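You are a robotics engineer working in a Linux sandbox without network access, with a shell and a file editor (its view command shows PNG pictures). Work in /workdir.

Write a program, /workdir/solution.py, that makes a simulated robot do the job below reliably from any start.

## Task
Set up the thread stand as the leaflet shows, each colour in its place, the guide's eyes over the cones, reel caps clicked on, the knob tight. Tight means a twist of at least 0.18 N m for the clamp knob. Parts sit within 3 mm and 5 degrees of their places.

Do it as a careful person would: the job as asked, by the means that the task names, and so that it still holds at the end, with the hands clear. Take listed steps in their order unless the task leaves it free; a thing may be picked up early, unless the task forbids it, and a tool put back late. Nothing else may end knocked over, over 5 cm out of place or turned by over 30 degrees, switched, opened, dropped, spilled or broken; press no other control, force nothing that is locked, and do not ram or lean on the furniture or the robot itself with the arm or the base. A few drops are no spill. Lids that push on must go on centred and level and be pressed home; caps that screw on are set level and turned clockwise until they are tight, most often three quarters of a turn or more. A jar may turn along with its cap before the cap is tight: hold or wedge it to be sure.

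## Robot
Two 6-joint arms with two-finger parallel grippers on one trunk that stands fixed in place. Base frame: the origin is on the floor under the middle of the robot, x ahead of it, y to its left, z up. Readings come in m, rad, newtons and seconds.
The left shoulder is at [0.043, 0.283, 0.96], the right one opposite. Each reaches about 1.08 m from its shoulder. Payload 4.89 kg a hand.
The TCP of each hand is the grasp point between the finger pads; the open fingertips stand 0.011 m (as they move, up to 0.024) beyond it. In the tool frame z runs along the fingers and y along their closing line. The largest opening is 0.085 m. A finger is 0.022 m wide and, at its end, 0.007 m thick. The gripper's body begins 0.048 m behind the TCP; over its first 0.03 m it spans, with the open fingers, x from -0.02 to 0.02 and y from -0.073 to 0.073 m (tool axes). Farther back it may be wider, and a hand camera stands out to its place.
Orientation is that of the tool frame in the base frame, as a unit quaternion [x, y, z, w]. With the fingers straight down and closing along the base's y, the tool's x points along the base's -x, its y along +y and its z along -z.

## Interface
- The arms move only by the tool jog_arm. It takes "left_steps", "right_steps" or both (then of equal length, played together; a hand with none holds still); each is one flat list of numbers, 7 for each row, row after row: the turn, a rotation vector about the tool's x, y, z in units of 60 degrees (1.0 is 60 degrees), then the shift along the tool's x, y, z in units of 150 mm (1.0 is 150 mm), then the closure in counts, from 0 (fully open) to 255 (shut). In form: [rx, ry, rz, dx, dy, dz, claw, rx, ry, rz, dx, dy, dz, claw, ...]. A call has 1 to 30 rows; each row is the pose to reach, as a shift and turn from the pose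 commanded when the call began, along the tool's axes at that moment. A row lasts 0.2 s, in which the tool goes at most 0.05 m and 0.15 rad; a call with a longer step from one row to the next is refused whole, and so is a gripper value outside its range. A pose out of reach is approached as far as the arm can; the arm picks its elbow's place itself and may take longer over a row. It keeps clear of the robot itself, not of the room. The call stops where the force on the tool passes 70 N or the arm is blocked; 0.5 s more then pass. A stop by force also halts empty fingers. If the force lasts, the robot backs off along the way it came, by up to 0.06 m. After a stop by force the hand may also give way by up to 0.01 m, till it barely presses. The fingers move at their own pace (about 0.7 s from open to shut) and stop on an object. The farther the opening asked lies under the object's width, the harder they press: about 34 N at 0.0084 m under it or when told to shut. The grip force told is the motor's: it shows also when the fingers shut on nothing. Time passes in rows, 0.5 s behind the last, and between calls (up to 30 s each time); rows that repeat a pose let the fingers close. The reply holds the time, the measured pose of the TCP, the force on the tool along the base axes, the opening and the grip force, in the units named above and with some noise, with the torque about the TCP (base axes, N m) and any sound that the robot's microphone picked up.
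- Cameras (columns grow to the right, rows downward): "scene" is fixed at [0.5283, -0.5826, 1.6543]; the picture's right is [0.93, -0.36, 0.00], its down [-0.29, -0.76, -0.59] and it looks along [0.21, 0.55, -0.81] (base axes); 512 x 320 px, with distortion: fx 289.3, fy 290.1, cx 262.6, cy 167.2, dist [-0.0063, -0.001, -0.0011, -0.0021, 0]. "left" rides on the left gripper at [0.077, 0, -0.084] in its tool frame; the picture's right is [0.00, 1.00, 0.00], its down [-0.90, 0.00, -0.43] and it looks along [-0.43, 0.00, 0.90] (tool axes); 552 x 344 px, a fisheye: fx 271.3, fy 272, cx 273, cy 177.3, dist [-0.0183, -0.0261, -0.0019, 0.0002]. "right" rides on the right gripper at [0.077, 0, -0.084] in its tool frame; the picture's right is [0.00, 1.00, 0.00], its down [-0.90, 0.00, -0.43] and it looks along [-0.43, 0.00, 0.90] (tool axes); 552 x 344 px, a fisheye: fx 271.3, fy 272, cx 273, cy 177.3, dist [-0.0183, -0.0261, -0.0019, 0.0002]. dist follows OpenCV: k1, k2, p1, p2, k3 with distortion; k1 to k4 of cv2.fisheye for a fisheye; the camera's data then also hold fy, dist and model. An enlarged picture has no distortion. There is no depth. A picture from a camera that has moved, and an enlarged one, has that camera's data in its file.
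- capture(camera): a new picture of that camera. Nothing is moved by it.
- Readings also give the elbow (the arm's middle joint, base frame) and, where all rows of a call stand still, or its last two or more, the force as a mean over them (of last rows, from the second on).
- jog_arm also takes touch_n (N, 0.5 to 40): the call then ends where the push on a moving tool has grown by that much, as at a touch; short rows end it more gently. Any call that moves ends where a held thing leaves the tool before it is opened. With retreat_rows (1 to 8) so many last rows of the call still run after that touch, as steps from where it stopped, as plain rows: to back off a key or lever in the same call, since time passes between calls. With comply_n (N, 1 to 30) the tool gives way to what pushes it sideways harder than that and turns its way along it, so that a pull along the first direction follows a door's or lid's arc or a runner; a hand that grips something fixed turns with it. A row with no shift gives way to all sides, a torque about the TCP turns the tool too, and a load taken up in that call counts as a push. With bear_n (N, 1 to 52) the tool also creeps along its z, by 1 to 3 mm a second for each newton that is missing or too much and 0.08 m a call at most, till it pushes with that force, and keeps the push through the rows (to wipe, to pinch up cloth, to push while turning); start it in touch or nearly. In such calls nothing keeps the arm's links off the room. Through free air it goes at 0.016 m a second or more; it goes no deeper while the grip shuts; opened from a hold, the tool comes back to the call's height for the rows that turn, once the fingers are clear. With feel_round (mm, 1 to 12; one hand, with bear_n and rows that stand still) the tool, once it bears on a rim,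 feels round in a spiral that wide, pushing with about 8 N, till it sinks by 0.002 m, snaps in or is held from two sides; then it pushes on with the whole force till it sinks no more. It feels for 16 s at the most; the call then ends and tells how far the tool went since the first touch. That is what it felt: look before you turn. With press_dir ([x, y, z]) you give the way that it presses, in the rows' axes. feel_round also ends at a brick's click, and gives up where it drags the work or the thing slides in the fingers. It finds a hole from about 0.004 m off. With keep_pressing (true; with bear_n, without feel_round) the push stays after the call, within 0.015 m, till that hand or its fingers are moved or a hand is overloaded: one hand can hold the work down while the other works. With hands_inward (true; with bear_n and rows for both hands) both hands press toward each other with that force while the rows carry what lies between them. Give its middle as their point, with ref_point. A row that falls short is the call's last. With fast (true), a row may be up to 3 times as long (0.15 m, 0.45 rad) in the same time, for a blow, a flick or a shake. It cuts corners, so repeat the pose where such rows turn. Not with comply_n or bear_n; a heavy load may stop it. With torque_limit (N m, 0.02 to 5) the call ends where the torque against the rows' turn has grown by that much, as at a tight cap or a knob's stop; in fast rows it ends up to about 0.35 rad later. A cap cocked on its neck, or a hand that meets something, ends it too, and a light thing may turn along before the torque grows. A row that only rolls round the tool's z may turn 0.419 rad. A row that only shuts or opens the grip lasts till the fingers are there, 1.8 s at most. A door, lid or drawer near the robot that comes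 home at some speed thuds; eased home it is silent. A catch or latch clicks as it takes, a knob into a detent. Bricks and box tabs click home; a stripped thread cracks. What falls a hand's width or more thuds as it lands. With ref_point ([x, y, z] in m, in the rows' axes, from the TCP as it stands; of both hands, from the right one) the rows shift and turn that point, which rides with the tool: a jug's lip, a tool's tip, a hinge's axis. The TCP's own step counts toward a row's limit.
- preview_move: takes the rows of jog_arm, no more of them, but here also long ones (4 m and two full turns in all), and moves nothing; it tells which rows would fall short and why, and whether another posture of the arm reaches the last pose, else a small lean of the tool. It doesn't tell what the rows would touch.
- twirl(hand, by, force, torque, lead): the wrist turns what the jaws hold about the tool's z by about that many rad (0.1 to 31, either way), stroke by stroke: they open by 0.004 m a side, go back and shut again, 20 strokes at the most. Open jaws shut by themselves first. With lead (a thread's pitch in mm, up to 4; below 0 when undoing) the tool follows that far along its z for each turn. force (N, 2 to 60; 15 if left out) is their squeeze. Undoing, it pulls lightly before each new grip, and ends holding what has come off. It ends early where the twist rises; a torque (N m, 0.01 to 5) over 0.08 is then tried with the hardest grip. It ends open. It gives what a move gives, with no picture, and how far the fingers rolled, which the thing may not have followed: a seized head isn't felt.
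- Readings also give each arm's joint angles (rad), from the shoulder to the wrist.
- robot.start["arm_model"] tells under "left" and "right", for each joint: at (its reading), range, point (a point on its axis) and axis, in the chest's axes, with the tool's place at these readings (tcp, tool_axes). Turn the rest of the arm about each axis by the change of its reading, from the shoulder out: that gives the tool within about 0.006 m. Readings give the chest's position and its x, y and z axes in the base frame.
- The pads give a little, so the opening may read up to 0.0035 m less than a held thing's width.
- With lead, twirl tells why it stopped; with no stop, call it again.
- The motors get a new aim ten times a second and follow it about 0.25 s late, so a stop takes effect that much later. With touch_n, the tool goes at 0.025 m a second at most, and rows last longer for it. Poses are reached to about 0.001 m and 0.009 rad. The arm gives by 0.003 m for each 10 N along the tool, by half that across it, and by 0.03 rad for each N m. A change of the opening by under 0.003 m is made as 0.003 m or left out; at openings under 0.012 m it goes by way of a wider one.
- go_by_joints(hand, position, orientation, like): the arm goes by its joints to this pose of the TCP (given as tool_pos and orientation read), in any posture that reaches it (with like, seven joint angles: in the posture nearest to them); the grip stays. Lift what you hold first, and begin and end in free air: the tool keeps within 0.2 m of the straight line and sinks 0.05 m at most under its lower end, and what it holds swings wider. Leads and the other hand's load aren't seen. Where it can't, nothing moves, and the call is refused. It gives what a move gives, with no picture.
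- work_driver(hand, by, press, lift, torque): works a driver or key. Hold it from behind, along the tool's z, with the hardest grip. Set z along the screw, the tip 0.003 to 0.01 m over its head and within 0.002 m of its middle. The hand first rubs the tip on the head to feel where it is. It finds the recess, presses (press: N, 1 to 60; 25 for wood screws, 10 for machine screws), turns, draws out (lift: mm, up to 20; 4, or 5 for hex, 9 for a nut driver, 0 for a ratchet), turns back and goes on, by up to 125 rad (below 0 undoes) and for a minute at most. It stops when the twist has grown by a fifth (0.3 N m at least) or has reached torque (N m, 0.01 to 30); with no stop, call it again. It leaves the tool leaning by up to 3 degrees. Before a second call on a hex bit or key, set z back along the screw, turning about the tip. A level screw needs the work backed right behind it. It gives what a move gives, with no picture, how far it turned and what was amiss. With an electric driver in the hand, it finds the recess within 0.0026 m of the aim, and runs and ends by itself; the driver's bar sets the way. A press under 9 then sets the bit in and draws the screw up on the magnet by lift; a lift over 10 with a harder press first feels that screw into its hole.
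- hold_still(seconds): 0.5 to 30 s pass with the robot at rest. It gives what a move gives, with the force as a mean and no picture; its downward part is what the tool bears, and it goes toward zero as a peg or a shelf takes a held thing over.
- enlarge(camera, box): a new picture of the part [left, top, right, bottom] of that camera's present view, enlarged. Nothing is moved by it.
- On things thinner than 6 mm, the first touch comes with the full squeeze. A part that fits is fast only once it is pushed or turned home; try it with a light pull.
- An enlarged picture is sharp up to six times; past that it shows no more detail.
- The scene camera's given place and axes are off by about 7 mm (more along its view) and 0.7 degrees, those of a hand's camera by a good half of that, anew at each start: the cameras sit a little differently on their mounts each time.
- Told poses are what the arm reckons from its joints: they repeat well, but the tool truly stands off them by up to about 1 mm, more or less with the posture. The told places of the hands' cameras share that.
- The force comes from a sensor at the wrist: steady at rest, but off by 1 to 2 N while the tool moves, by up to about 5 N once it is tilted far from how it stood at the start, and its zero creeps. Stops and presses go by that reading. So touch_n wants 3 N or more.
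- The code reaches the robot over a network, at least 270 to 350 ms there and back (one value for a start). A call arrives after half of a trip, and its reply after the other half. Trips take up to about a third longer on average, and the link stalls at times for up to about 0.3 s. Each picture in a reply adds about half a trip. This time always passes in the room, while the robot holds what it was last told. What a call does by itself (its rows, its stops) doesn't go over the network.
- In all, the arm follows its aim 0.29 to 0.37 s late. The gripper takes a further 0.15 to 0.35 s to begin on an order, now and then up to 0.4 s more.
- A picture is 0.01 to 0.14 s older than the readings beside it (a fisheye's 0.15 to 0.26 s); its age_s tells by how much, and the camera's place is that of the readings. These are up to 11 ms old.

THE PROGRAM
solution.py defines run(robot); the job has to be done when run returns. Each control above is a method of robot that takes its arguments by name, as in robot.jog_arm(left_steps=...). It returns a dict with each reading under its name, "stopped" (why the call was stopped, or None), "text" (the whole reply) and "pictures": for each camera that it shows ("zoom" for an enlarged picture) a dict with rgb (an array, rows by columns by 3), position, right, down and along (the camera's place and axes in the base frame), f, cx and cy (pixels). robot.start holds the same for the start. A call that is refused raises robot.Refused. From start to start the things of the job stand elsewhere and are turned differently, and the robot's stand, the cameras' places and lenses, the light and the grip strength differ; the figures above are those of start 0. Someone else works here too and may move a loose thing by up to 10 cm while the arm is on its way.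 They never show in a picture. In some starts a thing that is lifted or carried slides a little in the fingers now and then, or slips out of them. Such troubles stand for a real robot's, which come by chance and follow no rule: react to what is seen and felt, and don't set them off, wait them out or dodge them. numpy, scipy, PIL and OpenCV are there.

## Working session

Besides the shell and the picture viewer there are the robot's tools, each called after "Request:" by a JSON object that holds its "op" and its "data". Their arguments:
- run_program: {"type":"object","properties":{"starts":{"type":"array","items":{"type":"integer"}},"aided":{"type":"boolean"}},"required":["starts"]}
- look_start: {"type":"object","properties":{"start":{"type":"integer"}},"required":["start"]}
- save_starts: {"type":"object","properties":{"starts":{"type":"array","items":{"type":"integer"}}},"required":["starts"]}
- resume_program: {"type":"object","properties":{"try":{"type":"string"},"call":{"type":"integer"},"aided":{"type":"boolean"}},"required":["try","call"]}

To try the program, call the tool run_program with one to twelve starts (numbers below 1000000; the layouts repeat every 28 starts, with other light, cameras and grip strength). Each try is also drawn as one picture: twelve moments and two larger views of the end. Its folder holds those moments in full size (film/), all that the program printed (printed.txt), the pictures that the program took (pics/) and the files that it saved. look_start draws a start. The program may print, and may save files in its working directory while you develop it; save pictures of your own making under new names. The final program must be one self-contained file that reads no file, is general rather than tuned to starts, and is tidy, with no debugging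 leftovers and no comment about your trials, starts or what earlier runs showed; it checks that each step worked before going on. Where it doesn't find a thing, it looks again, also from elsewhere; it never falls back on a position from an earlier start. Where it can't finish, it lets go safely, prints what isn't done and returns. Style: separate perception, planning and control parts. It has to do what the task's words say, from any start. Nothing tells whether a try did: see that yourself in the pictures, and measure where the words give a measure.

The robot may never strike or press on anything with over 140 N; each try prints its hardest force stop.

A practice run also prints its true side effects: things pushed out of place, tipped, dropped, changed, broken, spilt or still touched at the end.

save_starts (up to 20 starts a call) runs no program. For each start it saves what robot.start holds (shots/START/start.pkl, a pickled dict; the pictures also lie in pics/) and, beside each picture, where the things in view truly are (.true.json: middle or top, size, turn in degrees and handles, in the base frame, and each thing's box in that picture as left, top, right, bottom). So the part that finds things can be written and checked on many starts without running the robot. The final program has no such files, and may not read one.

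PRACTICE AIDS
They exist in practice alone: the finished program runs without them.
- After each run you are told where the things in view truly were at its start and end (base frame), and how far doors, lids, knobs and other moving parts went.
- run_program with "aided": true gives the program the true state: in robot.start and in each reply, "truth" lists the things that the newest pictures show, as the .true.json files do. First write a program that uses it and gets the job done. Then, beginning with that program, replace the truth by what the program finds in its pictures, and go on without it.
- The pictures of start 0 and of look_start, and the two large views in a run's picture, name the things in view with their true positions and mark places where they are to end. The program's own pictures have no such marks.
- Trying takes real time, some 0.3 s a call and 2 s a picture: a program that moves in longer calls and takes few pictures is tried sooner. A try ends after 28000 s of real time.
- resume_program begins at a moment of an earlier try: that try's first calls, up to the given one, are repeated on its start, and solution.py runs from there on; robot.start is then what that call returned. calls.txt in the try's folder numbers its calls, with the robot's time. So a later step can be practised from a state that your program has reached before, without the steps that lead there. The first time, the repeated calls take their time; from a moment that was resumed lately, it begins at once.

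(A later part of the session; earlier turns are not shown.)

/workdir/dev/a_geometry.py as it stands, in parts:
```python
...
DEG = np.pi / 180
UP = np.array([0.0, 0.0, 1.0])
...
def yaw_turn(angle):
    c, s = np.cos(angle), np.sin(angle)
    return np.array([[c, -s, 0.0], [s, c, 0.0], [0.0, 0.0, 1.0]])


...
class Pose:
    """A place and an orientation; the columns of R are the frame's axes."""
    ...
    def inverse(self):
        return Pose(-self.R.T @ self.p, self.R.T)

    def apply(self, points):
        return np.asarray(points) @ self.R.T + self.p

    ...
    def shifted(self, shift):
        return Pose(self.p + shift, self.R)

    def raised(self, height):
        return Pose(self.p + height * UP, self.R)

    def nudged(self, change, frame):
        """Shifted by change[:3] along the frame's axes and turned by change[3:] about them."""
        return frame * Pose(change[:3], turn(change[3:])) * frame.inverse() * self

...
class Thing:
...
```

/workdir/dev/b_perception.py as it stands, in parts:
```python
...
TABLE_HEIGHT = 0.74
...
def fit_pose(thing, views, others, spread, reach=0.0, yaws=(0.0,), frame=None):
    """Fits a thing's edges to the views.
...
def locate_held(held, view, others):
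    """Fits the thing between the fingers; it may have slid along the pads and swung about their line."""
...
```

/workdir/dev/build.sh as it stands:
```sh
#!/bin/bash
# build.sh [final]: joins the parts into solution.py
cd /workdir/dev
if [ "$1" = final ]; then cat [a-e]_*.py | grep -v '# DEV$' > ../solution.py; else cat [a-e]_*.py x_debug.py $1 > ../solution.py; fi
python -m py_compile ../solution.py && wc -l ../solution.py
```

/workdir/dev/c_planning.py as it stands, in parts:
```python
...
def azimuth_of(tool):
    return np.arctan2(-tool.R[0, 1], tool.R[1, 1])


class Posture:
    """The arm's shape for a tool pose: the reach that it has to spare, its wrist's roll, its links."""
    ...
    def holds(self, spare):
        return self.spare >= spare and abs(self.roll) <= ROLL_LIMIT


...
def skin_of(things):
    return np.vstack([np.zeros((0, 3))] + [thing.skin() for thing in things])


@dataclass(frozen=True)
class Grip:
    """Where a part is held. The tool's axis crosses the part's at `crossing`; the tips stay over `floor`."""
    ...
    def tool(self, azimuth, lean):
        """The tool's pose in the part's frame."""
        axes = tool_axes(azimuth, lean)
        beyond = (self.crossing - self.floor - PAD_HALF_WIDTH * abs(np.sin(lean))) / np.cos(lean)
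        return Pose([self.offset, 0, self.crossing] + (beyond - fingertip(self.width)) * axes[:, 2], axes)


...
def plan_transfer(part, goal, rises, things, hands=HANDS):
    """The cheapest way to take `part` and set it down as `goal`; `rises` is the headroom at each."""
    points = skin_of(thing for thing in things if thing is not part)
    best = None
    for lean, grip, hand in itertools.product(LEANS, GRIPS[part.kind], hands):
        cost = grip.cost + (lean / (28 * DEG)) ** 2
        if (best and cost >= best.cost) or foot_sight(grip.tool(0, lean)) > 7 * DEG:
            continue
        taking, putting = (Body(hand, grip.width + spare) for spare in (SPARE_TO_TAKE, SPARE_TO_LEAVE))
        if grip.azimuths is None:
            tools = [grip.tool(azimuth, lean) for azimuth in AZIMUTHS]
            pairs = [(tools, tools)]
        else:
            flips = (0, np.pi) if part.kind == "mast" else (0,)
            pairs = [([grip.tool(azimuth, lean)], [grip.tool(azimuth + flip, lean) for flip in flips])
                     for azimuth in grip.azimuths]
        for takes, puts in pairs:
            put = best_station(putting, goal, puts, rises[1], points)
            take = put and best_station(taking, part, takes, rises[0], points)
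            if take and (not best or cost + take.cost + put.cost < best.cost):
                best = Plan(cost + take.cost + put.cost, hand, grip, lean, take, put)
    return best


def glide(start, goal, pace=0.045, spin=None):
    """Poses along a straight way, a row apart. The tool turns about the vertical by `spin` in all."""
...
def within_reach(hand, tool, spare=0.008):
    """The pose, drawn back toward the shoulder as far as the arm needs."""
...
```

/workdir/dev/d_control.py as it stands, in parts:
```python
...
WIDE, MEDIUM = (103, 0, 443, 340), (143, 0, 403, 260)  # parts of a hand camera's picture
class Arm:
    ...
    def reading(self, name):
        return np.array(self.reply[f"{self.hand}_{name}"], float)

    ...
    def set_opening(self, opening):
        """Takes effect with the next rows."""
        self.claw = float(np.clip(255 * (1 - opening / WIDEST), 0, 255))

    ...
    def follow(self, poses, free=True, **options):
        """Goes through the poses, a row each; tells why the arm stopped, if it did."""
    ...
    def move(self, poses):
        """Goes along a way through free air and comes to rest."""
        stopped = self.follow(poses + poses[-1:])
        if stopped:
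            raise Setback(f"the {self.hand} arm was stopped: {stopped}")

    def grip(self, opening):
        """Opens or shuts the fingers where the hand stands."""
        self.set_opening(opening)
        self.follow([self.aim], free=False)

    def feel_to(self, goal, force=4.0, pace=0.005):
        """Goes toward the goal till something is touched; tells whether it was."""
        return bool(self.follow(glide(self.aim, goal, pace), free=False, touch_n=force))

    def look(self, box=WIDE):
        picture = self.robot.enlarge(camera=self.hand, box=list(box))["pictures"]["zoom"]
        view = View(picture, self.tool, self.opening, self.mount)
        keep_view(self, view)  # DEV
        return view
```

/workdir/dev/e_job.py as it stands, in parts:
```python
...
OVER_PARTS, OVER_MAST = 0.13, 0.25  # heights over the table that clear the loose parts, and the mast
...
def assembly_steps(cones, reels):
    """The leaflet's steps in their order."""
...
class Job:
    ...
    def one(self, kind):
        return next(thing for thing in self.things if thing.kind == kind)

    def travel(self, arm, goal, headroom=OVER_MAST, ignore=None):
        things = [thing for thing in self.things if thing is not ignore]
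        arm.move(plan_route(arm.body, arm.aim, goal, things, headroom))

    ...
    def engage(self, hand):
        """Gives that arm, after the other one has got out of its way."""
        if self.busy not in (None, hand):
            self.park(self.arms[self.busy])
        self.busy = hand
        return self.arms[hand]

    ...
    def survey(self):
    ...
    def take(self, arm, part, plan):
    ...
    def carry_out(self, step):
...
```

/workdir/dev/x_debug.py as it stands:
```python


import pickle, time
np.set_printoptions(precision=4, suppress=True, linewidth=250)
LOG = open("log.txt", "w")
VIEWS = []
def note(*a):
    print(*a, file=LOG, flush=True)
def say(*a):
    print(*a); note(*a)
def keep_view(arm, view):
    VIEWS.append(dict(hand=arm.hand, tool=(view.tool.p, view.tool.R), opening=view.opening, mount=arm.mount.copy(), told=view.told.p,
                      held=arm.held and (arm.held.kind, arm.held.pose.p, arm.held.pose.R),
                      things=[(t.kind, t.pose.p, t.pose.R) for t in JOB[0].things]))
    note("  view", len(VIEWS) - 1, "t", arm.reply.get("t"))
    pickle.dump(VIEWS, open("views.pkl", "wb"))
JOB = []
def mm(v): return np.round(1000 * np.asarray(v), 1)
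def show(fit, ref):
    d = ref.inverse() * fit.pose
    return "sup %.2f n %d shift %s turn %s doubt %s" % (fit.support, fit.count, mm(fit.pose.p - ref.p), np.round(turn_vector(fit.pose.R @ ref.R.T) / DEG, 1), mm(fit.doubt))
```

Request:
{"op": "run_program", "data": {"starts": [2,4,7]}}

```text
start 2: the program ran to its end; ended at 172 s after 82 calls; force stops 0; side effects: stand mast is still touched; picture: runs/013_start2/film.png
truly, at the start (base frame, m): thread stand base middle [0.763, 0.014, 0.782], turned 89.0 degrees; cone holder middle [0.705, 0.211, 0.765], turned -135.0 degrees; cone holder middle [0.905, 0.229, 0.765], turned -68.0 degrees; cone holder middle [0.696, 0.352, 0.765], turned 123.0 degrees; red overlock cone middle [0.838, 0.442, 0.796], turned 156.0 degrees; yellow overlock cone middle [0.962, 0.052, 0.796], turned 18.0 degrees; blue overlock cone middle [1.008, 0.245, 0.796], turned 133.0 degrees; green cotton reel middle [0.912, -0.094, 0.767], turned -107.0 degrees; purple cotton reel middle [0.959, -0.18, 0.767], turned -93.0 degrees; pin cushion middle [0.949, -0.435, 0.758], turned 96.0 degrees; guide mast middle [0.867, -0.276, 0.849], turned -100.0 degrees; thread guide middle [0.612, -0.034, 0.747], turned 94.0 degrees; reel cap middle [0.888, -0.405, 0.748], turned 154.0 degrees; reel cap middle [0.787, -0.214, 0.748], turned -114.0 degrees; clamp knob middle [0.741, -0.313, 0.752], turned 16.0 degrees; mast block middle [0.867, -0.276, 0.756], turned -100.0 degrees
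truly, at the end (base frame, m): thread stand base middle [0.763, 0.014, 0.782], turned 89.0 degrees; cone holder middle [0.705, 0.211, 0.765], turned -135.0 degrees; cone holder middle [0.905, 0.229, 0.765], turned -68.0 degrees; cone holder middle [0.696, 0.352, 0.765], turned 123.0 degrees; red overlock cone middle [0.838, 0.442, 0.796], turned 156.0 degrees; yellow overlock cone middle [0.962, 0.052, 0.796], turned 18.0 degrees; blue overlock cone middle [1.008, 0.245, 0.796], turned 133.0 degrees; green cotton reel middle [0.912, -0.094, 0.767], turned -107.0 degrees; purple cotton reel middle [0.959, -0.18, 0.767], turned -93.0 degrees; pin cushion middle [0.949, -0.435, 0.758], turned 96.0 degrees; guide mast middle [0.705, 0.014, 0.896], turned -92.0 degrees; thread guide middle [0.612, -0.034, 0.747], turned 94.0 degrees; reel cap middle [0.888, -0.405, 0.748], turned 154.0 degrees; reel cap middle [0.787, -0.214, 0.748], turned -114.0 degrees; clamp knob middle [0.741, -0.313, 0.752], turned 16.0 degrees; mast block middle [0.867, -0.276, 0.756], turned -100.0 degrees
calibrated 0.94 [0.7616 0.0145 0.7391] 88.9 [ 1.2 -0.5 11.  -2.7  5.5 -5.6] [-7.   1.8  3.  -4.8  0.5 -0.9]
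lean 0.0 0.01
(-0.4 0.8)->(-0.1 -0.6) z16.0 | (-0.3 0.7)->(-0.3 0.0) z15.6 | (-1.1 -0.3)->(0.7 -0.8) z15.8 | (0.3 0.2)->(0.4 0.5) z15.2 | (-0.0 -0.6)->(0.1 -0.5) z16.1 | (0.9 0.0)->(1.2 -0.2) z16.1 | (-1.0 -0.3)->(-0.0 0.3) z15.4 | (0.4 1.0)->(0.0 0.4) z15.9 | (0.3 -0.8)->(0.4 -0.6) z15.6 | (2.0 -0.0)->(1.9 -0.2) z25.0 | (-1.6 -0.4)->(-1.4 -0.1) z15.4 | (-0.1 1.3)->(0.2 1.0) z25.0 | (-0.6 -1.2)->(-0.6 -1.3) z24.7 | (1.6 1.6)->(1.6 1.6) z25.1 | (-1.0 -1.7)->(-1.0 -1.7) z24.7 | (1.2 -0.2)->(0.7 -0.1) z24.1 | (0.3 2.0)->(0.4 2.3) z24.5 | (0.8 -0.3)->(0.7 -0.1) z24.1

start 4: the program ran to its end; ended at 159 s after 82 calls; force stops 0; side effects: stand mast is still touched; picture: runs/013_start4/film.png
truly, at the start (base frame, m): thread stand base middle [0.861, -0.002, 0.782], turned -87.0 degrees; cone holder middle [0.884, 0.213, 0.765], turned -122.0 degrees; cone holder middle [0.666, 0.37, 0.765], turned -148.0 degrees; cone holder middle [0.713, 0.124, 0.765], turned -29.0 degrees; red overlock cone middle [0.853, 0.451, 0.796], turned -109.0 degrees; yellow overlock cone middle [1.052, 0.322, 0.796], turned -137.0 degrees; blue overlock cone middle [0.786, 0.307, 0.796], turned 153.0 degrees; green cotton reel middle [0.61, -0.43, 0.767], turned 177.0 degrees; purple cotton reel middle [0.973, -0.367, 0.767], turned -113.0 degrees; pin cushion middle [0.808, -0.487, 0.758], turned 40.0 degrees; guide mast middle [0.819, -0.244, 0.849], turned -58.0 degrees; thread guide middle [0.683, -0.065, 0.747], turned -94.0 degrees; reel cap middle [0.63, -0.365, 0.748], turned -25.0 degrees; reel cap middle [0.648, -0.25, 0.748], turned -91.0 degrees; clamp knob middle [0.905, -0.271, 0.752], turned -18.0 degrees; mast block middle [0.819, -0.244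, 0.756], turned -58.0 degrees
truly, at the end (base frame, m): thread stand base middle [0.861, -0.002, 0.782], turned -87.0 degrees; cone holder middle [0.884, 0.213, 0.765], turned -122.0 degrees; cone holder middle [0.666, 0.37, 0.765], turned -148.0 degrees; cone holder middle [0.713, 0.124, 0.765], turned -29.0 degrees; red overlock cone middle [0.853, 0.451, 0.796], turned -109.0 degrees; yellow overlock cone middle [1.052, 0.322, 0.796], turned -137.0 degrees; blue overlock cone middle [0.786, 0.307, 0.796], turned 153.0 degrees; green cotton reel middle [0.61, -0.43, 0.767], turned 177.0 degrees; purple cotton reel middle [0.973, -0.367, 0.767], turned -113.0 degrees; pin cushion middle [0.808, -0.487, 0.758], turned 40.0 degrees; guide mast middle [0.919, 0.003, 0.893], turned -87.0 degrees; thread guide middle [0.683, -0.065, 0.747], turned -94.0 degrees; reel cap middle [0.63, -0.365, 0.748], turned -25.0 degrees; reel cap middle [0.648, -0.25, 0.748], turned -91.0 degrees; clamp knob middle [0.905, -0.271, 0.752], turned -18.0 degrees; thread stand leaflet middle [1.133, 0.028, 0.873], turned -83.0 degrees
calibrated 0.94 [ 0.8612 -0.001   0.7398] -86.5 [ 0.7  1.   3.8 -3.  -1.8 -0.2] [-0.6 -3.   1.7  4.   6.7  0.3]
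lean 25.0 0.016
(0.2 -0.6)->(-0.6 -0.9) z15.5 | (0.3 -0.2)->(0.6 -0.1) z15.3 | (-0.0 -0.4)->(0.2 -0.1) z15.3 | (0.2 1.0)->(-0.1 1.1) z28.3 | (-0.6 -0.8)->(-0.7 -0.5) z28.1 | (1.5 0.4)->(1.4 0.3) z28.1 | (-1.8 -0.9)->(-1.5 -0.4) z27.9 | (0.1 0.6)->(0.2 1.0) z28.1 | (-0.4 -1.4)->(-0.5 -1.4) z27.9 | (2.2 -0.8)->(2.1 -0.4) z27.0 | (-1.6 0.5)->(-1.5 0.3) z27.0 | (0.1 1.9)->(0.2 1.9) z27.2 | (0.3 -2.4)->(-0.1 -2.2) z15.2 | (1.1 -0.4)->(1.0 -0.1) z26.8 | (-1.2 -1.4)->(-1.2 -0.9) z15.7 | (1.5 0.3)->(1.2 0.6) z26.9 | (1.3 2.0)->(1.3 2.2) z27.0 | (-0.0 0.3)->(-0.1 0.9) z26.8

start 7: the program ran to its end; ended at 170 s after 82 calls; force stops 0; side effects: stand mast is still touched; picture: runs/013_start7/film.png
truly, at the start (base frame, m): thread stand base middle [0.798, 0.05, 0.782], turned -87.0 degrees; cone holder middle [0.697, 0.295, 0.765], turned 79.0 degrees; cone holder middle [0.866, 0.457, 0.765], turned 133.0 degrees; cone holder middle [0.674, 0.401, 0.765], turned -107.0 degrees; red overlock cone middle [1.031, 0.382, 0.796], turned -123.0 degrees; yellow overlock cone middle [0.784, 0.333, 0.796], turned -157.0 degrees; blue overlock cone middle [0.957, -0.004, 0.796], turned -13.0 degrees; green cotton reel middle [0.824, -0.346, 0.767], turned 122.0 degrees; purple cotton reel middle [0.604, -0.226, 0.767], turned 41.0 degrees; pin cushion middle [0.955, -0.284, 0.758], turned 137.0 degrees; guide mast middle [0.787, -0.154, 0.849], turned -96.0 degrees; thread guide middle [0.652, -0.076, 0.747], turned 87.0 degrees; reel cap middle [0.767, -0.326, 0.748], turned -178.0 degrees; reel cap middle [0.668, -0.336, 0.748], turned 8.0 degrees; clamp knob middle [0.866, -0.219, 0.752], turned -109.0 degrees; mast block middle [0.787, -0.154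, 0.756], turned -96.0 degrees
truly, at the end (base frame, m): thread stand base middle [0.798, 0.05, 0.782], turned -87.0 degrees; cone holder middle [0.697, 0.295, 0.765], turned 79.0 degrees; cone holder middle [0.866, 0.457, 0.765], turned 133.0 degrees; cone holder middle [0.674, 0.401, 0.765], turned -107.0 degrees; red overlock cone middle [1.031, 0.382, 0.796], turned -123.0 degrees; yellow overlock cone middle [0.784, 0.333, 0.796], turned -157.0 degrees; blue overlock cone middle [0.957, -0.004, 0.796], turned -13.0 degrees; green cotton reel middle [0.824, -0.346, 0.767], turned 122.0 degrees; purple cotton reel middle [0.604, -0.226, 0.767], turned 41.0 degrees; pin cushion middle [0.955, -0.284, 0.758], turned 137.0 degrees; guide mast middle [0.856, 0.053, 0.893], turned -86.0 degrees; thread guide middle [0.652, -0.076, 0.747], turned 87.0 degrees; reel cap middle [0.767, -0.326, 0.748], turned -178.0 degrees; reel cap middle [0.668, -0.336, 0.748], turned 8.0 degrees; clamp knob middle [0.866, -0.219, 0.752], turned -109.0 degrees; mast block middle [0.787, -0.154, 0.756], turned -96.0 degrees
calibrated 0.92 [0.797  0.049  0.7396] -86.6 [ 2.   5.8  2.2  2.1  7.4 -1.8] [ 2.5 -1.1 -6.8  7.4 -8.6 -1.8]
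lean 20.0 0.016
(0.2 0.1)->(-0.2 0.6) z15.5 | (0.0 -0.2)->(-0.1 0.4) z15.1 | (-0.8 0.4)->(-0.3 0.4) z15.7 | (0.5 -0.3)->(0.4 0.2) z15.9 | (0.7 -0.7)->(0.4 -0.2) z15.8 | (1.3 -1.0)->(0.8 -0.8) z15.5 | (-1.0 0.5)->(-0.5 1.0) z15.7 | (-1.0 1.0)->(-0.7 1.0) z15.7 | (-0.2 -0.8)->(-0.4 -0.8) z16.0 | (1.4 0.8)->(0.9 0.5) z15.8 | (-1.4 -0.2)->(-1.5 -0.4) z29.0 | (0.3 1.5)->(0.2 2.0) z15.6 | (-0.0 -1.3)->(0.1 -1.2) z28.5 | (1.1 2.2)->(0.5 1.6) z15.3 | (-0.9 0.3)->(-0.5 -0.7) z15.5 | (2.9 0.9)->(2.6 1.1) z28.3 | (-0.7 1.7)->(0.1 1.6) z15.3 | (-0.8 -0.3)->(-0.4 -0.6) z28.0
```

```bash
cd /workdir
python - <<'EOF'
s=open('dev/c_planning.py').read()
s=s.replace('''@dataclass(frozen=True)
class Grip:''','''def skin_and_shade(things):
    """The skin, and the space under what hangs high: the hand cannot come straight down there."""
    points = skin_of(things)
    high = skin_of(thing for thing in things if thing.pose.p[2] > TABLE_HEIGHT + 0.15)[::3]
    return np.vstack([points] + [high - depth * UP for depth in np.arange(0.025, 0.19, 0.025)])


@dataclass(frozen=True)
class Grip:''')
s=s.replace("points = skin_of(thing for thing in things if thing is not part)\n    best = None","points = skin_and_shade([thing for thing in things if thing is not part])\n    best = None")
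open('dev/c_planning.py','w').write(s)
s=open('dev/d_control.py').read()
s=s.replace('''        return bool(self.follow(glide(self.aim, goal, pace), free=False, touch_n=force))
''','''        start, way = self.aim, goal.p - self.aim.p
        if not self.follow(glide(start, goal, pace), free=False, touch_n=force):
            return False
        if "measured" not in self.reply["stopped"]:
            self.aim = Pose(start.p + way * (way @ (self.tool.p - start.p)) / (way @ way), goal.R)
        return True
''')
open('dev/d_control.py','w').write(s)
EOF
cat > dev/x_exp2.py <<'EOF'
def run(robot):
    job = Job(robot); job.survey(); self = job
    steps = assembly_steps(("red", "yellow", "blue"), ("green", "purple"))
    job.carry_out(steps[0]); job.carry_out(steps[-2])
    step = steps[-1]
    base = self.one("base"); part = self.one("knob"); goal = Thing(step.kind, base.pose * Pose(step.seat))
    global LEANS
    near = goal.pose.p[0] < 0.75
    LEANS = [0.0] if near else [35 * DEG, 40 * DEG]
    plan = plan_transfer(part, goal, (0.04, 0.03), self.things); arm = self.engage(plan.hand)
    self.take(arm, part, plan)
    seat = goal.pose; rise = step.entry - step.seat[2]
    ok = [a for a in np.arange(-120, 121, 5) * DEG if Posture(arm.hand, (seat.shifted(0) if 0 else Pose(seat.p)) * plan.grip.tool(a, plan.lean)).holds(0.02)]
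    hi, lo = min(max(ok), 80 * DEG), max(min(ok), -80 * DEG); mid = (hi + lo) / 2; hi = min(hi, mid + 45 * DEG); lo = max(lo, mid - 45 * DEG)
    say("lean", plan.lean / DEG, "span", hi / DEG, lo / DEG)
    self.travel(arm, (Pose(seat.p) * plan.grip.tool(hi, plan.lean)).raised(rise + 0.012), OVER_PARTS)
    view = arm.look()
    fit = locate_held(arm.held, view, self.things); say("held", show(fit, view.tool * arm.held.pose))
    guide = self.one("guide")
    fit = fit_pose(guide, [view], self.things + [Thing("knob", fit.pose)], [0.002, 0.002, 0.001, 0.01, 0.01, 0.03], 0.004); say("guide", show(fit, guide.pose)); guide.pose = fit.pose
    seat = Pose(guide.pose.apply([0, 0, 0.014]), yaw_turn((arm.tool * arm.held.pose).yaw))
    goal = seat * arm.held.pose.inverse()
    arm.move([goal.raised(rise + 0.004)])
    def state(tag):
        F, M = arm.reading("contact_force"), arm.reading("moment")
        say(tag, "foot", mm((arm.tool * arm.held.pose).p - seat.p), "az %.0f" % (azimuth_of(arm.tool) / DEG), "F", F, "Mz %.2f" % (M[2] + np.cross(arm.tool.p - seat.p, F)[2]), "open %.4f" % arm.opening, (arm.reply["stopped"] or "")[:70], [l for l in arm.reply["text"].split("\n") if "heard" in l])
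    arm.feel_to(goal, 5.0, 0.002); state("touch")
    if near:
        for i in range(4):
            arm.reply = robot.twirl(hand=arm.hand, by=12.0, force=20.0, torque=0.25, lead=1.0); arm.aim = arm.tool; state("twirl")
            say([l for l in arm.reply["text"].split("\n") if not l.startswith(("left_", "right_", "chest", "t:"))])
            if "twist" in arm.reply["text"] or arm.reply["stopped"]: break
    else:
        axis = Pose(seat.p); span = hi - lo
        for i in range(16):
            start = arm.aim
            rows = [start.nudged([0, 0, -0.001 * span * k / 12 / (2 * np.pi), 0, 0, -span * k / 12], axis) for k in range(1, 13)]
            stopped = arm.follow(rows, free=False, torque_limit=0.25); state("stroke %d" % i)
            if stopped: break
            arm.grip(0.04); start = arm.aim
            arm.follow([start.nudged([0, 0, 0, 0, 0, span * k / 12], axis) for k in range(1, 13)], free=False)
            arm.grip(0)
        arm.grip(0.04)
    arm.aim = arm.tool; arm.set_opening(0.05); arm.follow([arm.aim]); arm.move([within_reach(arm.hand, arm.aim.raised(0.03))]); arm.held = None
    view = arm.look(MEDIUM)
    fit = fit_pose(Thing("knob", seat), [view], self.things, [0.0005, 0.0005, 0.006, 0, 0, 0], 0.0); say("knob", show(fit, seat))
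EOF
dev/build.sh x_exp2.py
```

```text
1357 ../solution.py
```

Request:
{"op": "run_program", "data": {"starts": [2,4]}}

```text
start 2: the program ran to its end; ended at 322 s after 61 calls; force stops 0; side effects: none; picture: runs/014_start2/film.png
truly, at the start (base frame, m): thread stand base middle [0.763, 0.014, 0.782], turned 89.0 degrees; cone holder middle [0.705, 0.211, 0.765], turned -135.0 degrees; cone holder middle [0.905, 0.229, 0.765], turned -68.0 degrees; cone holder middle [0.696, 0.352, 0.765], turned 123.0 degrees; red overlock cone middle [0.838, 0.442, 0.796], turned 156.0 degrees; yellow overlock cone middle [0.962, 0.052, 0.796], turned 18.0 degrees; blue overlock cone middle [1.008, 0.245, 0.796], turned 133.0 degrees; green cotton reel middle [0.912, -0.094, 0.767], turned -107.0 degrees; purple cotton reel middle [0.959, -0.18, 0.767], turned -93.0 degrees; pin cushion middle [0.949, -0.435, 0.758], turned 96.0 degrees; guide mast middle [0.867, -0.276, 0.849], turned -100.0 degrees; thread guide middle [0.612, -0.034, 0.747], turned 94.0 degrees; reel cap middle [0.888, -0.405, 0.748], turned 154.0 degrees; reel cap middle [0.787, -0.214, 0.748], turned -114.0 degrees; clamp knob middle [0.741, -0.313, 0.752], turned 16.0 degrees; mast block middle [0.867, -0.276, 0.756], turned -100.0 degrees
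truly, at the end (base frame, m): thread stand base middle [0.763, 0.014, 0.782], turned 89.0 degrees; cone holder middle [0.705, 0.211, 0.765], turned -135.0 degrees; cone holder middle [0.905, 0.229, 0.765], turned -68.0 degrees; cone holder middle [0.696, 0.352, 0.765], turned 123.0 degrees; red overlock cone middle [0.838, 0.442, 0.796], turned 156.0 degrees; yellow overlock cone middle [0.962, 0.052, 0.796], turned 18.0 degrees; blue overlock cone middle [1.008, 0.245, 0.796], turned 133.0 degrees; green cotton reel middle [0.912, -0.094, 0.767], turned -107.0 degrees; purple cotton reel middle [0.959, -0.18, 0.767], turned -93.0 degrees; pin cushion middle [0.949, -0.435, 0.758], turned 96.0 degrees; guide mast middle [0.705, 0.015, 0.857], turned -91.0 degrees; thread guide middle [0.729, 0.015, 0.941], turned 88.0 degrees; reel cap middle [0.888, -0.405, 0.748], turned 154.0 degrees; reel cap middle [0.787, -0.214, 0.748], turned -114.0 degrees; clamp knob middle [0.705, 0.015, 0.96], turned 37.0 degrees; mast block middle [0.867, -0.276, 0.756], turned -100.0 degrees
calibrated 0.96 [0.7616 0.0145 0.7392] 89.0 [ 1.3 -0.4 11.  -2.1  5.3 -6.1] [-6.9  1.8  2.8 -5.4  0.6 -0.8]
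mast right 0 touched True foot-seat [ 0.  -0.3 -1.2] F [0.2 0.3 1.1] open 0.0099
   pressed True foot-seat [ 0.4 -0.3 -1.2] F [0.5 0.5 0.9] []
guide left 0 touched True foot-seat [-0.7 -0.1 -0.9] F [0.4 0.5 1. ] open 0.0180
   pressed True foot-seat [-0.9 -0.4 -4.5] F [ 0.3 -0.3  0.8] []
lean 0.0 span 45.0 -45.0
held sup 0.80 n 37 shift [ 0.4  0.8 -1.2] turn [ 0.2 -0.1 -0. ] doubt [ 0.4  0.6  0.2  7.4  8.  10.5]
guide sup 0.96 n 70 shift [ 0.6 -0.3 -0.8] turn [-0.  -0.1 -0.1] doubt [0.2 0.2 0.4 3.7 5.8 2.3]
touch foot [0.4 0.2 4.9] az 45 F [-0.3 -0.1  1.1] Mz 0.01 open 0.0275 stopped in row 8 (right hand): the force on the tool changed by as muc []
twirl foot [-0.1  0.4  3.6] az -103 F [-0.7  0.6  0. ] Mz -0.02 open 0.0416  []
['fingers rolled: 12.008', 'strokes: 5']
twirl foot [-2.   0.6  2.3] az -70 F [-0.5  0.4 -1.1] Mz -0.00 open 0.0416  []
['fingers rolled: 12.008', 'strokes: 5']
twirl foot [-0.2  1.4  0.9] az -37 F [-0.5  0.   0.4] Mz 0.00 open 0.0416  []
['fingers rolled: 12.008', 'strokes: 5']
twirl foot [-0.7  0.3  0.6] az 2 F [-0.7  0.3  1. ] Mz -0.01 open 0.0416 the twist at the wrist rose to the torque asked for []
['fingers rolled: 2.025', 'strokes: 4', 'stopped: the twist at the wrist rose to the torque asked for']
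knob sup 0.94 n 64 shift [ 1.  -0.4 -1.6] turn [0. 0. 0.] doubt [0.2 0.1 0.4 0.  0.  0. ]

start 4: the program ran to its end; ended at 334 s after 123 calls; force stops 0; side effects: none; picture: runs/014_start4/film.png
truly, at the start (base frame, m): thread stand base middle [0.861, -0.002, 0.782], turned -87.0 degrees; cone holder middle [0.884, 0.213, 0.765], turned -122.0 degrees; cone holder middle [0.666, 0.37, 0.765], turned -148.0 degrees; cone holder middle [0.713, 0.124, 0.765], turned -29.0 degrees; red overlock cone middle [0.853, 0.451, 0.796], turned -109.0 degrees; yellow overlock cone middle [1.052, 0.322, 0.796], turned -137.0 degrees; blue overlock cone middle [0.786, 0.307, 0.796], turned 153.0 degrees; green cotton reel middle [0.61, -0.43, 0.767], turned 177.0 degrees; purple cotton reel middle [0.973, -0.367, 0.767], turned -113.0 degrees; pin cushion middle [0.808, -0.487, 0.758], turned 40.0 degrees; guide mast middle [0.819, -0.244, 0.849], turned -58.0 degrees; thread guide middle [0.683, -0.065, 0.747], turned -94.0 degrees; reel cap middle [0.63, -0.365, 0.748], turned -25.0 degrees; reel cap middle [0.648, -0.25, 0.748], turned -91.0 degrees; clamp knob middle [0.905, -0.271, 0.752], turned -18.0 degrees; mast block middle [0.819, -0.244, 0.756], turned -58.0 degrees
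truly, at the end (base frame, m): thread stand base middle [0.861, -0.002, 0.782], turned -87.0 degrees; cone holder middle [0.884, 0.213, 0.765], turned -122.0 degrees; cone holder middle [0.666, 0.37, 0.765], turned -148.0 degrees; cone holder middle [0.713, 0.124, 0.765], turned -29.0 degrees; red overlock cone middle [0.853, 0.451, 0.796], turned -109.0 degrees; yellow overlock cone middle [1.052, 0.322, 0.796], turned -137.0 degrees; blue overlock cone middle [0.786, 0.307, 0.796], turned 153.0 degrees; green cotton reel middle [0.61, -0.43, 0.767], turned 177.0 degrees; purple cotton reel middle [0.973, -0.367, 0.767], turned -113.0 degrees; pin cushion middle [0.808, -0.487, 0.758], turned 40.0 degrees; guide mast middle [0.919, 0.002, 0.857], turned -89.0 degrees; thread guide middle [0.895, 0.002, 0.941], turned -90.0 degrees; reel cap middle [0.63, -0.365, 0.748], turned -25.0 degrees; reel cap middle [0.648, -0.25, 0.748], turned -91.0 degrees; clamp knob middle [0.919, 0.002, 0.962], turned 91.0 degrees; thread stand leaflet middle [1.133, 0.028, 0.873], turned -83.0 degrees
calibrated 0.88 [ 0.8613 -0.0011  0.74  ] -86.5 [ 0.7  1.2  3.6 -3.4 -2.1  1.1] [-0.7 -3.1  1.5  3.7  6.9  0.2]
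mast right 25 touched True foot-seat [ 0.1  0.9 -0.1] F [0.7 0.1 0.7] open 0.0158
   pressed True foot-seat [-0.2  0.7 -0.1] F [0.3 0.1 1.5] []
guide left -40 touched True foot-seat [ 1.2 -0.7 12.4] F [1.  1.1 1.8] open 0.0180
   felt: foot-seat [-0.3 -0.6 -3.9] F [0.3 1.  8. ]
   pressed True foot-seat [-1.7 -0.7 -6.4] F [0.6 1.7 4.9] []
lean 35.0 span 72.49999999999999 -17.5
held sup 0.84 n 47 shift [-0.1 -1.   1.3] turn [-1.3  0.4  0. ] doubt [0.5 0.6 0.2 7.1 7.6 7.6]
guide sup 0.92 n 87 shift [-1.1  0.2 -0.8] turn [ 0.1 -0.1  0.1] doubt [0.1 0.2 0.2 3.3 5.6 1.7]
touch foot [-0.4 -0.   5.2] az 73 F [-0.1 -1.   0.7] Mz -0.03 open 0.0277 stopped in row 8 (right hand): the force on the tool changed by as muc []
stroke 0 foot [-0.8  0.   4.9] az -17 F [0.2 0.4 0.1] Mz 0.03 open 0.0277  []
stroke 1 foot [-0.8 -0.3  4.5] az -17 F [0.9 1.  0.2] Mz -0.02 open 0.0277  []
stroke 2 foot [-1.  -0.2  4.1] az -17 F [0.8 0.  0.1] Mz 0.08 open 0.0277  []
stroke 3 foot [-0.9  0.   4.1] az -17 F [ 0.3 -0.7 -0.3] Mz 0.10 open 0.0277  []
stroke 4 foot [-1.1 -0.2  3.6] az -17 F [1.7 0.5 0.3] Mz 0.02 open 0.0277  []
stroke 5 foot [-0.7 -0.3  3.2] az -17 F [ 1.  -0.2  0.3] Mz 0.05 open 0.0277  []
stroke 6 foot [-0.6  0.1  3.3] az -17 F [0.  0.1 1.3] Mz 0.05 open 0.0277  []
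stroke 7 foot [-0.7 -0.1  2.7] az -17 F [ 0.5 -0.8  0.3] Mz 0.09 open 0.0277  []
stroke 8 foot [-0.8 -0.3  2.4] az -17 F [ 1.4 -0.2  0. ] Mz 0.09 open 0.0277  []
stroke 9 foot [-0.8 -0.2  2.2] az -17 F [ 0.8 -0.7 -0.3] Mz 0.11 open 0.0277  []
stroke 10 foot [-0.7  0.3  2. ] az -17 F [0.7 0.1 0.4] Mz 0.06 open 0.0277  []
stroke 11 foot [-0.3 -0.4  1.4] az -17 F [0.5 0.2 0.6] Mz 0.05 open 0.0277  []
stroke 12 foot [-1.1  0.5  1. ] az -17 F [0.5 0.  0.2] Mz 0.07 open 0.0277  []
stroke 13 foot [-0.7 -0.   0.8] az -17 F [0.8 0.7 0. ] Mz 0.02 open 0.0277  []
stroke 14 foot [-0.7  0.1  0.8] az -17 F [0.1 0.2 0.4] Mz 0.05 open 0.0277  []
stroke 15 foot [-0.8 -0.2  0.4] az -17 F [ 0.7  0.5 -0.1] Mz 0.04 open 0.0281  []
knob sup 0.81 n 76 shift [0.5 0.6 1.8] turn [0. 0. 0.] doubt [0.1 0.3 0.2 0.  0.  0. ]
```

```bash
cd /workdir; ls; ls dev tmp; wc -l dev/*.py; cat dev/build.sh
```

```text
__pycache__
dev
pics
runs
shots
solution.py
start0
tmp
dev:
a_geometry.py
b_perception.py
build.sh
bundle.py
c_planning.py
d_control.py
e_job.py
off.py
x_debug.py
x_exp1.py
x_exp2.py

tmp:
b1.py
cal1.pkl
cal12.pkl
cal13.pkl
cal15.pkl
cal2.pkl
cal20.pkl
cal22.pkl
cal27.pkl
cal3.pkl
cal4.pkl
cal6.pkl
cal7.pkl
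cal8.pkl
cal9.pkl
e0left.npy
g.png
g2.png
g3.png
grid.py
ik.py
leaflets.pkl
lib0.py
m0.png
m1.png
meas1.py
meas2.py
meas3.py
mont.py
mounts.pkl
o1.txt
o2.txt
par.pkl
plan.py
reach.py
t1.py
t2.py
t3.py
t4.py
t5.py
t6.py
t7.py
t8.py
t9.py
tab.py
truth.py
vw.py
  331 dev/a_geometry.py
  403 dev/b_perception.py
   94 dev/bundle.py
  265 dev/c_planning.py
   95 dev/d_control.py
  196 dev/e_job.py
   56 dev/off.py
   21 dev/x_debug.py
   30 dev/x_exp1.py
   46 dev/x_exp2.py
 1537 total
#!/bin/bash
# build.sh [final]: joins the parts into solution.py
cd /workdir/dev
if [ "$1" = final ]; then cat [a-e]_*.py | grep -v '# DEV$' > ../solution.py; else cat [a-e]_*.py x_debug.py $1 > ../solution.py; fi
python -m py_compile ../solution.py && wc -l ../solution.py
```

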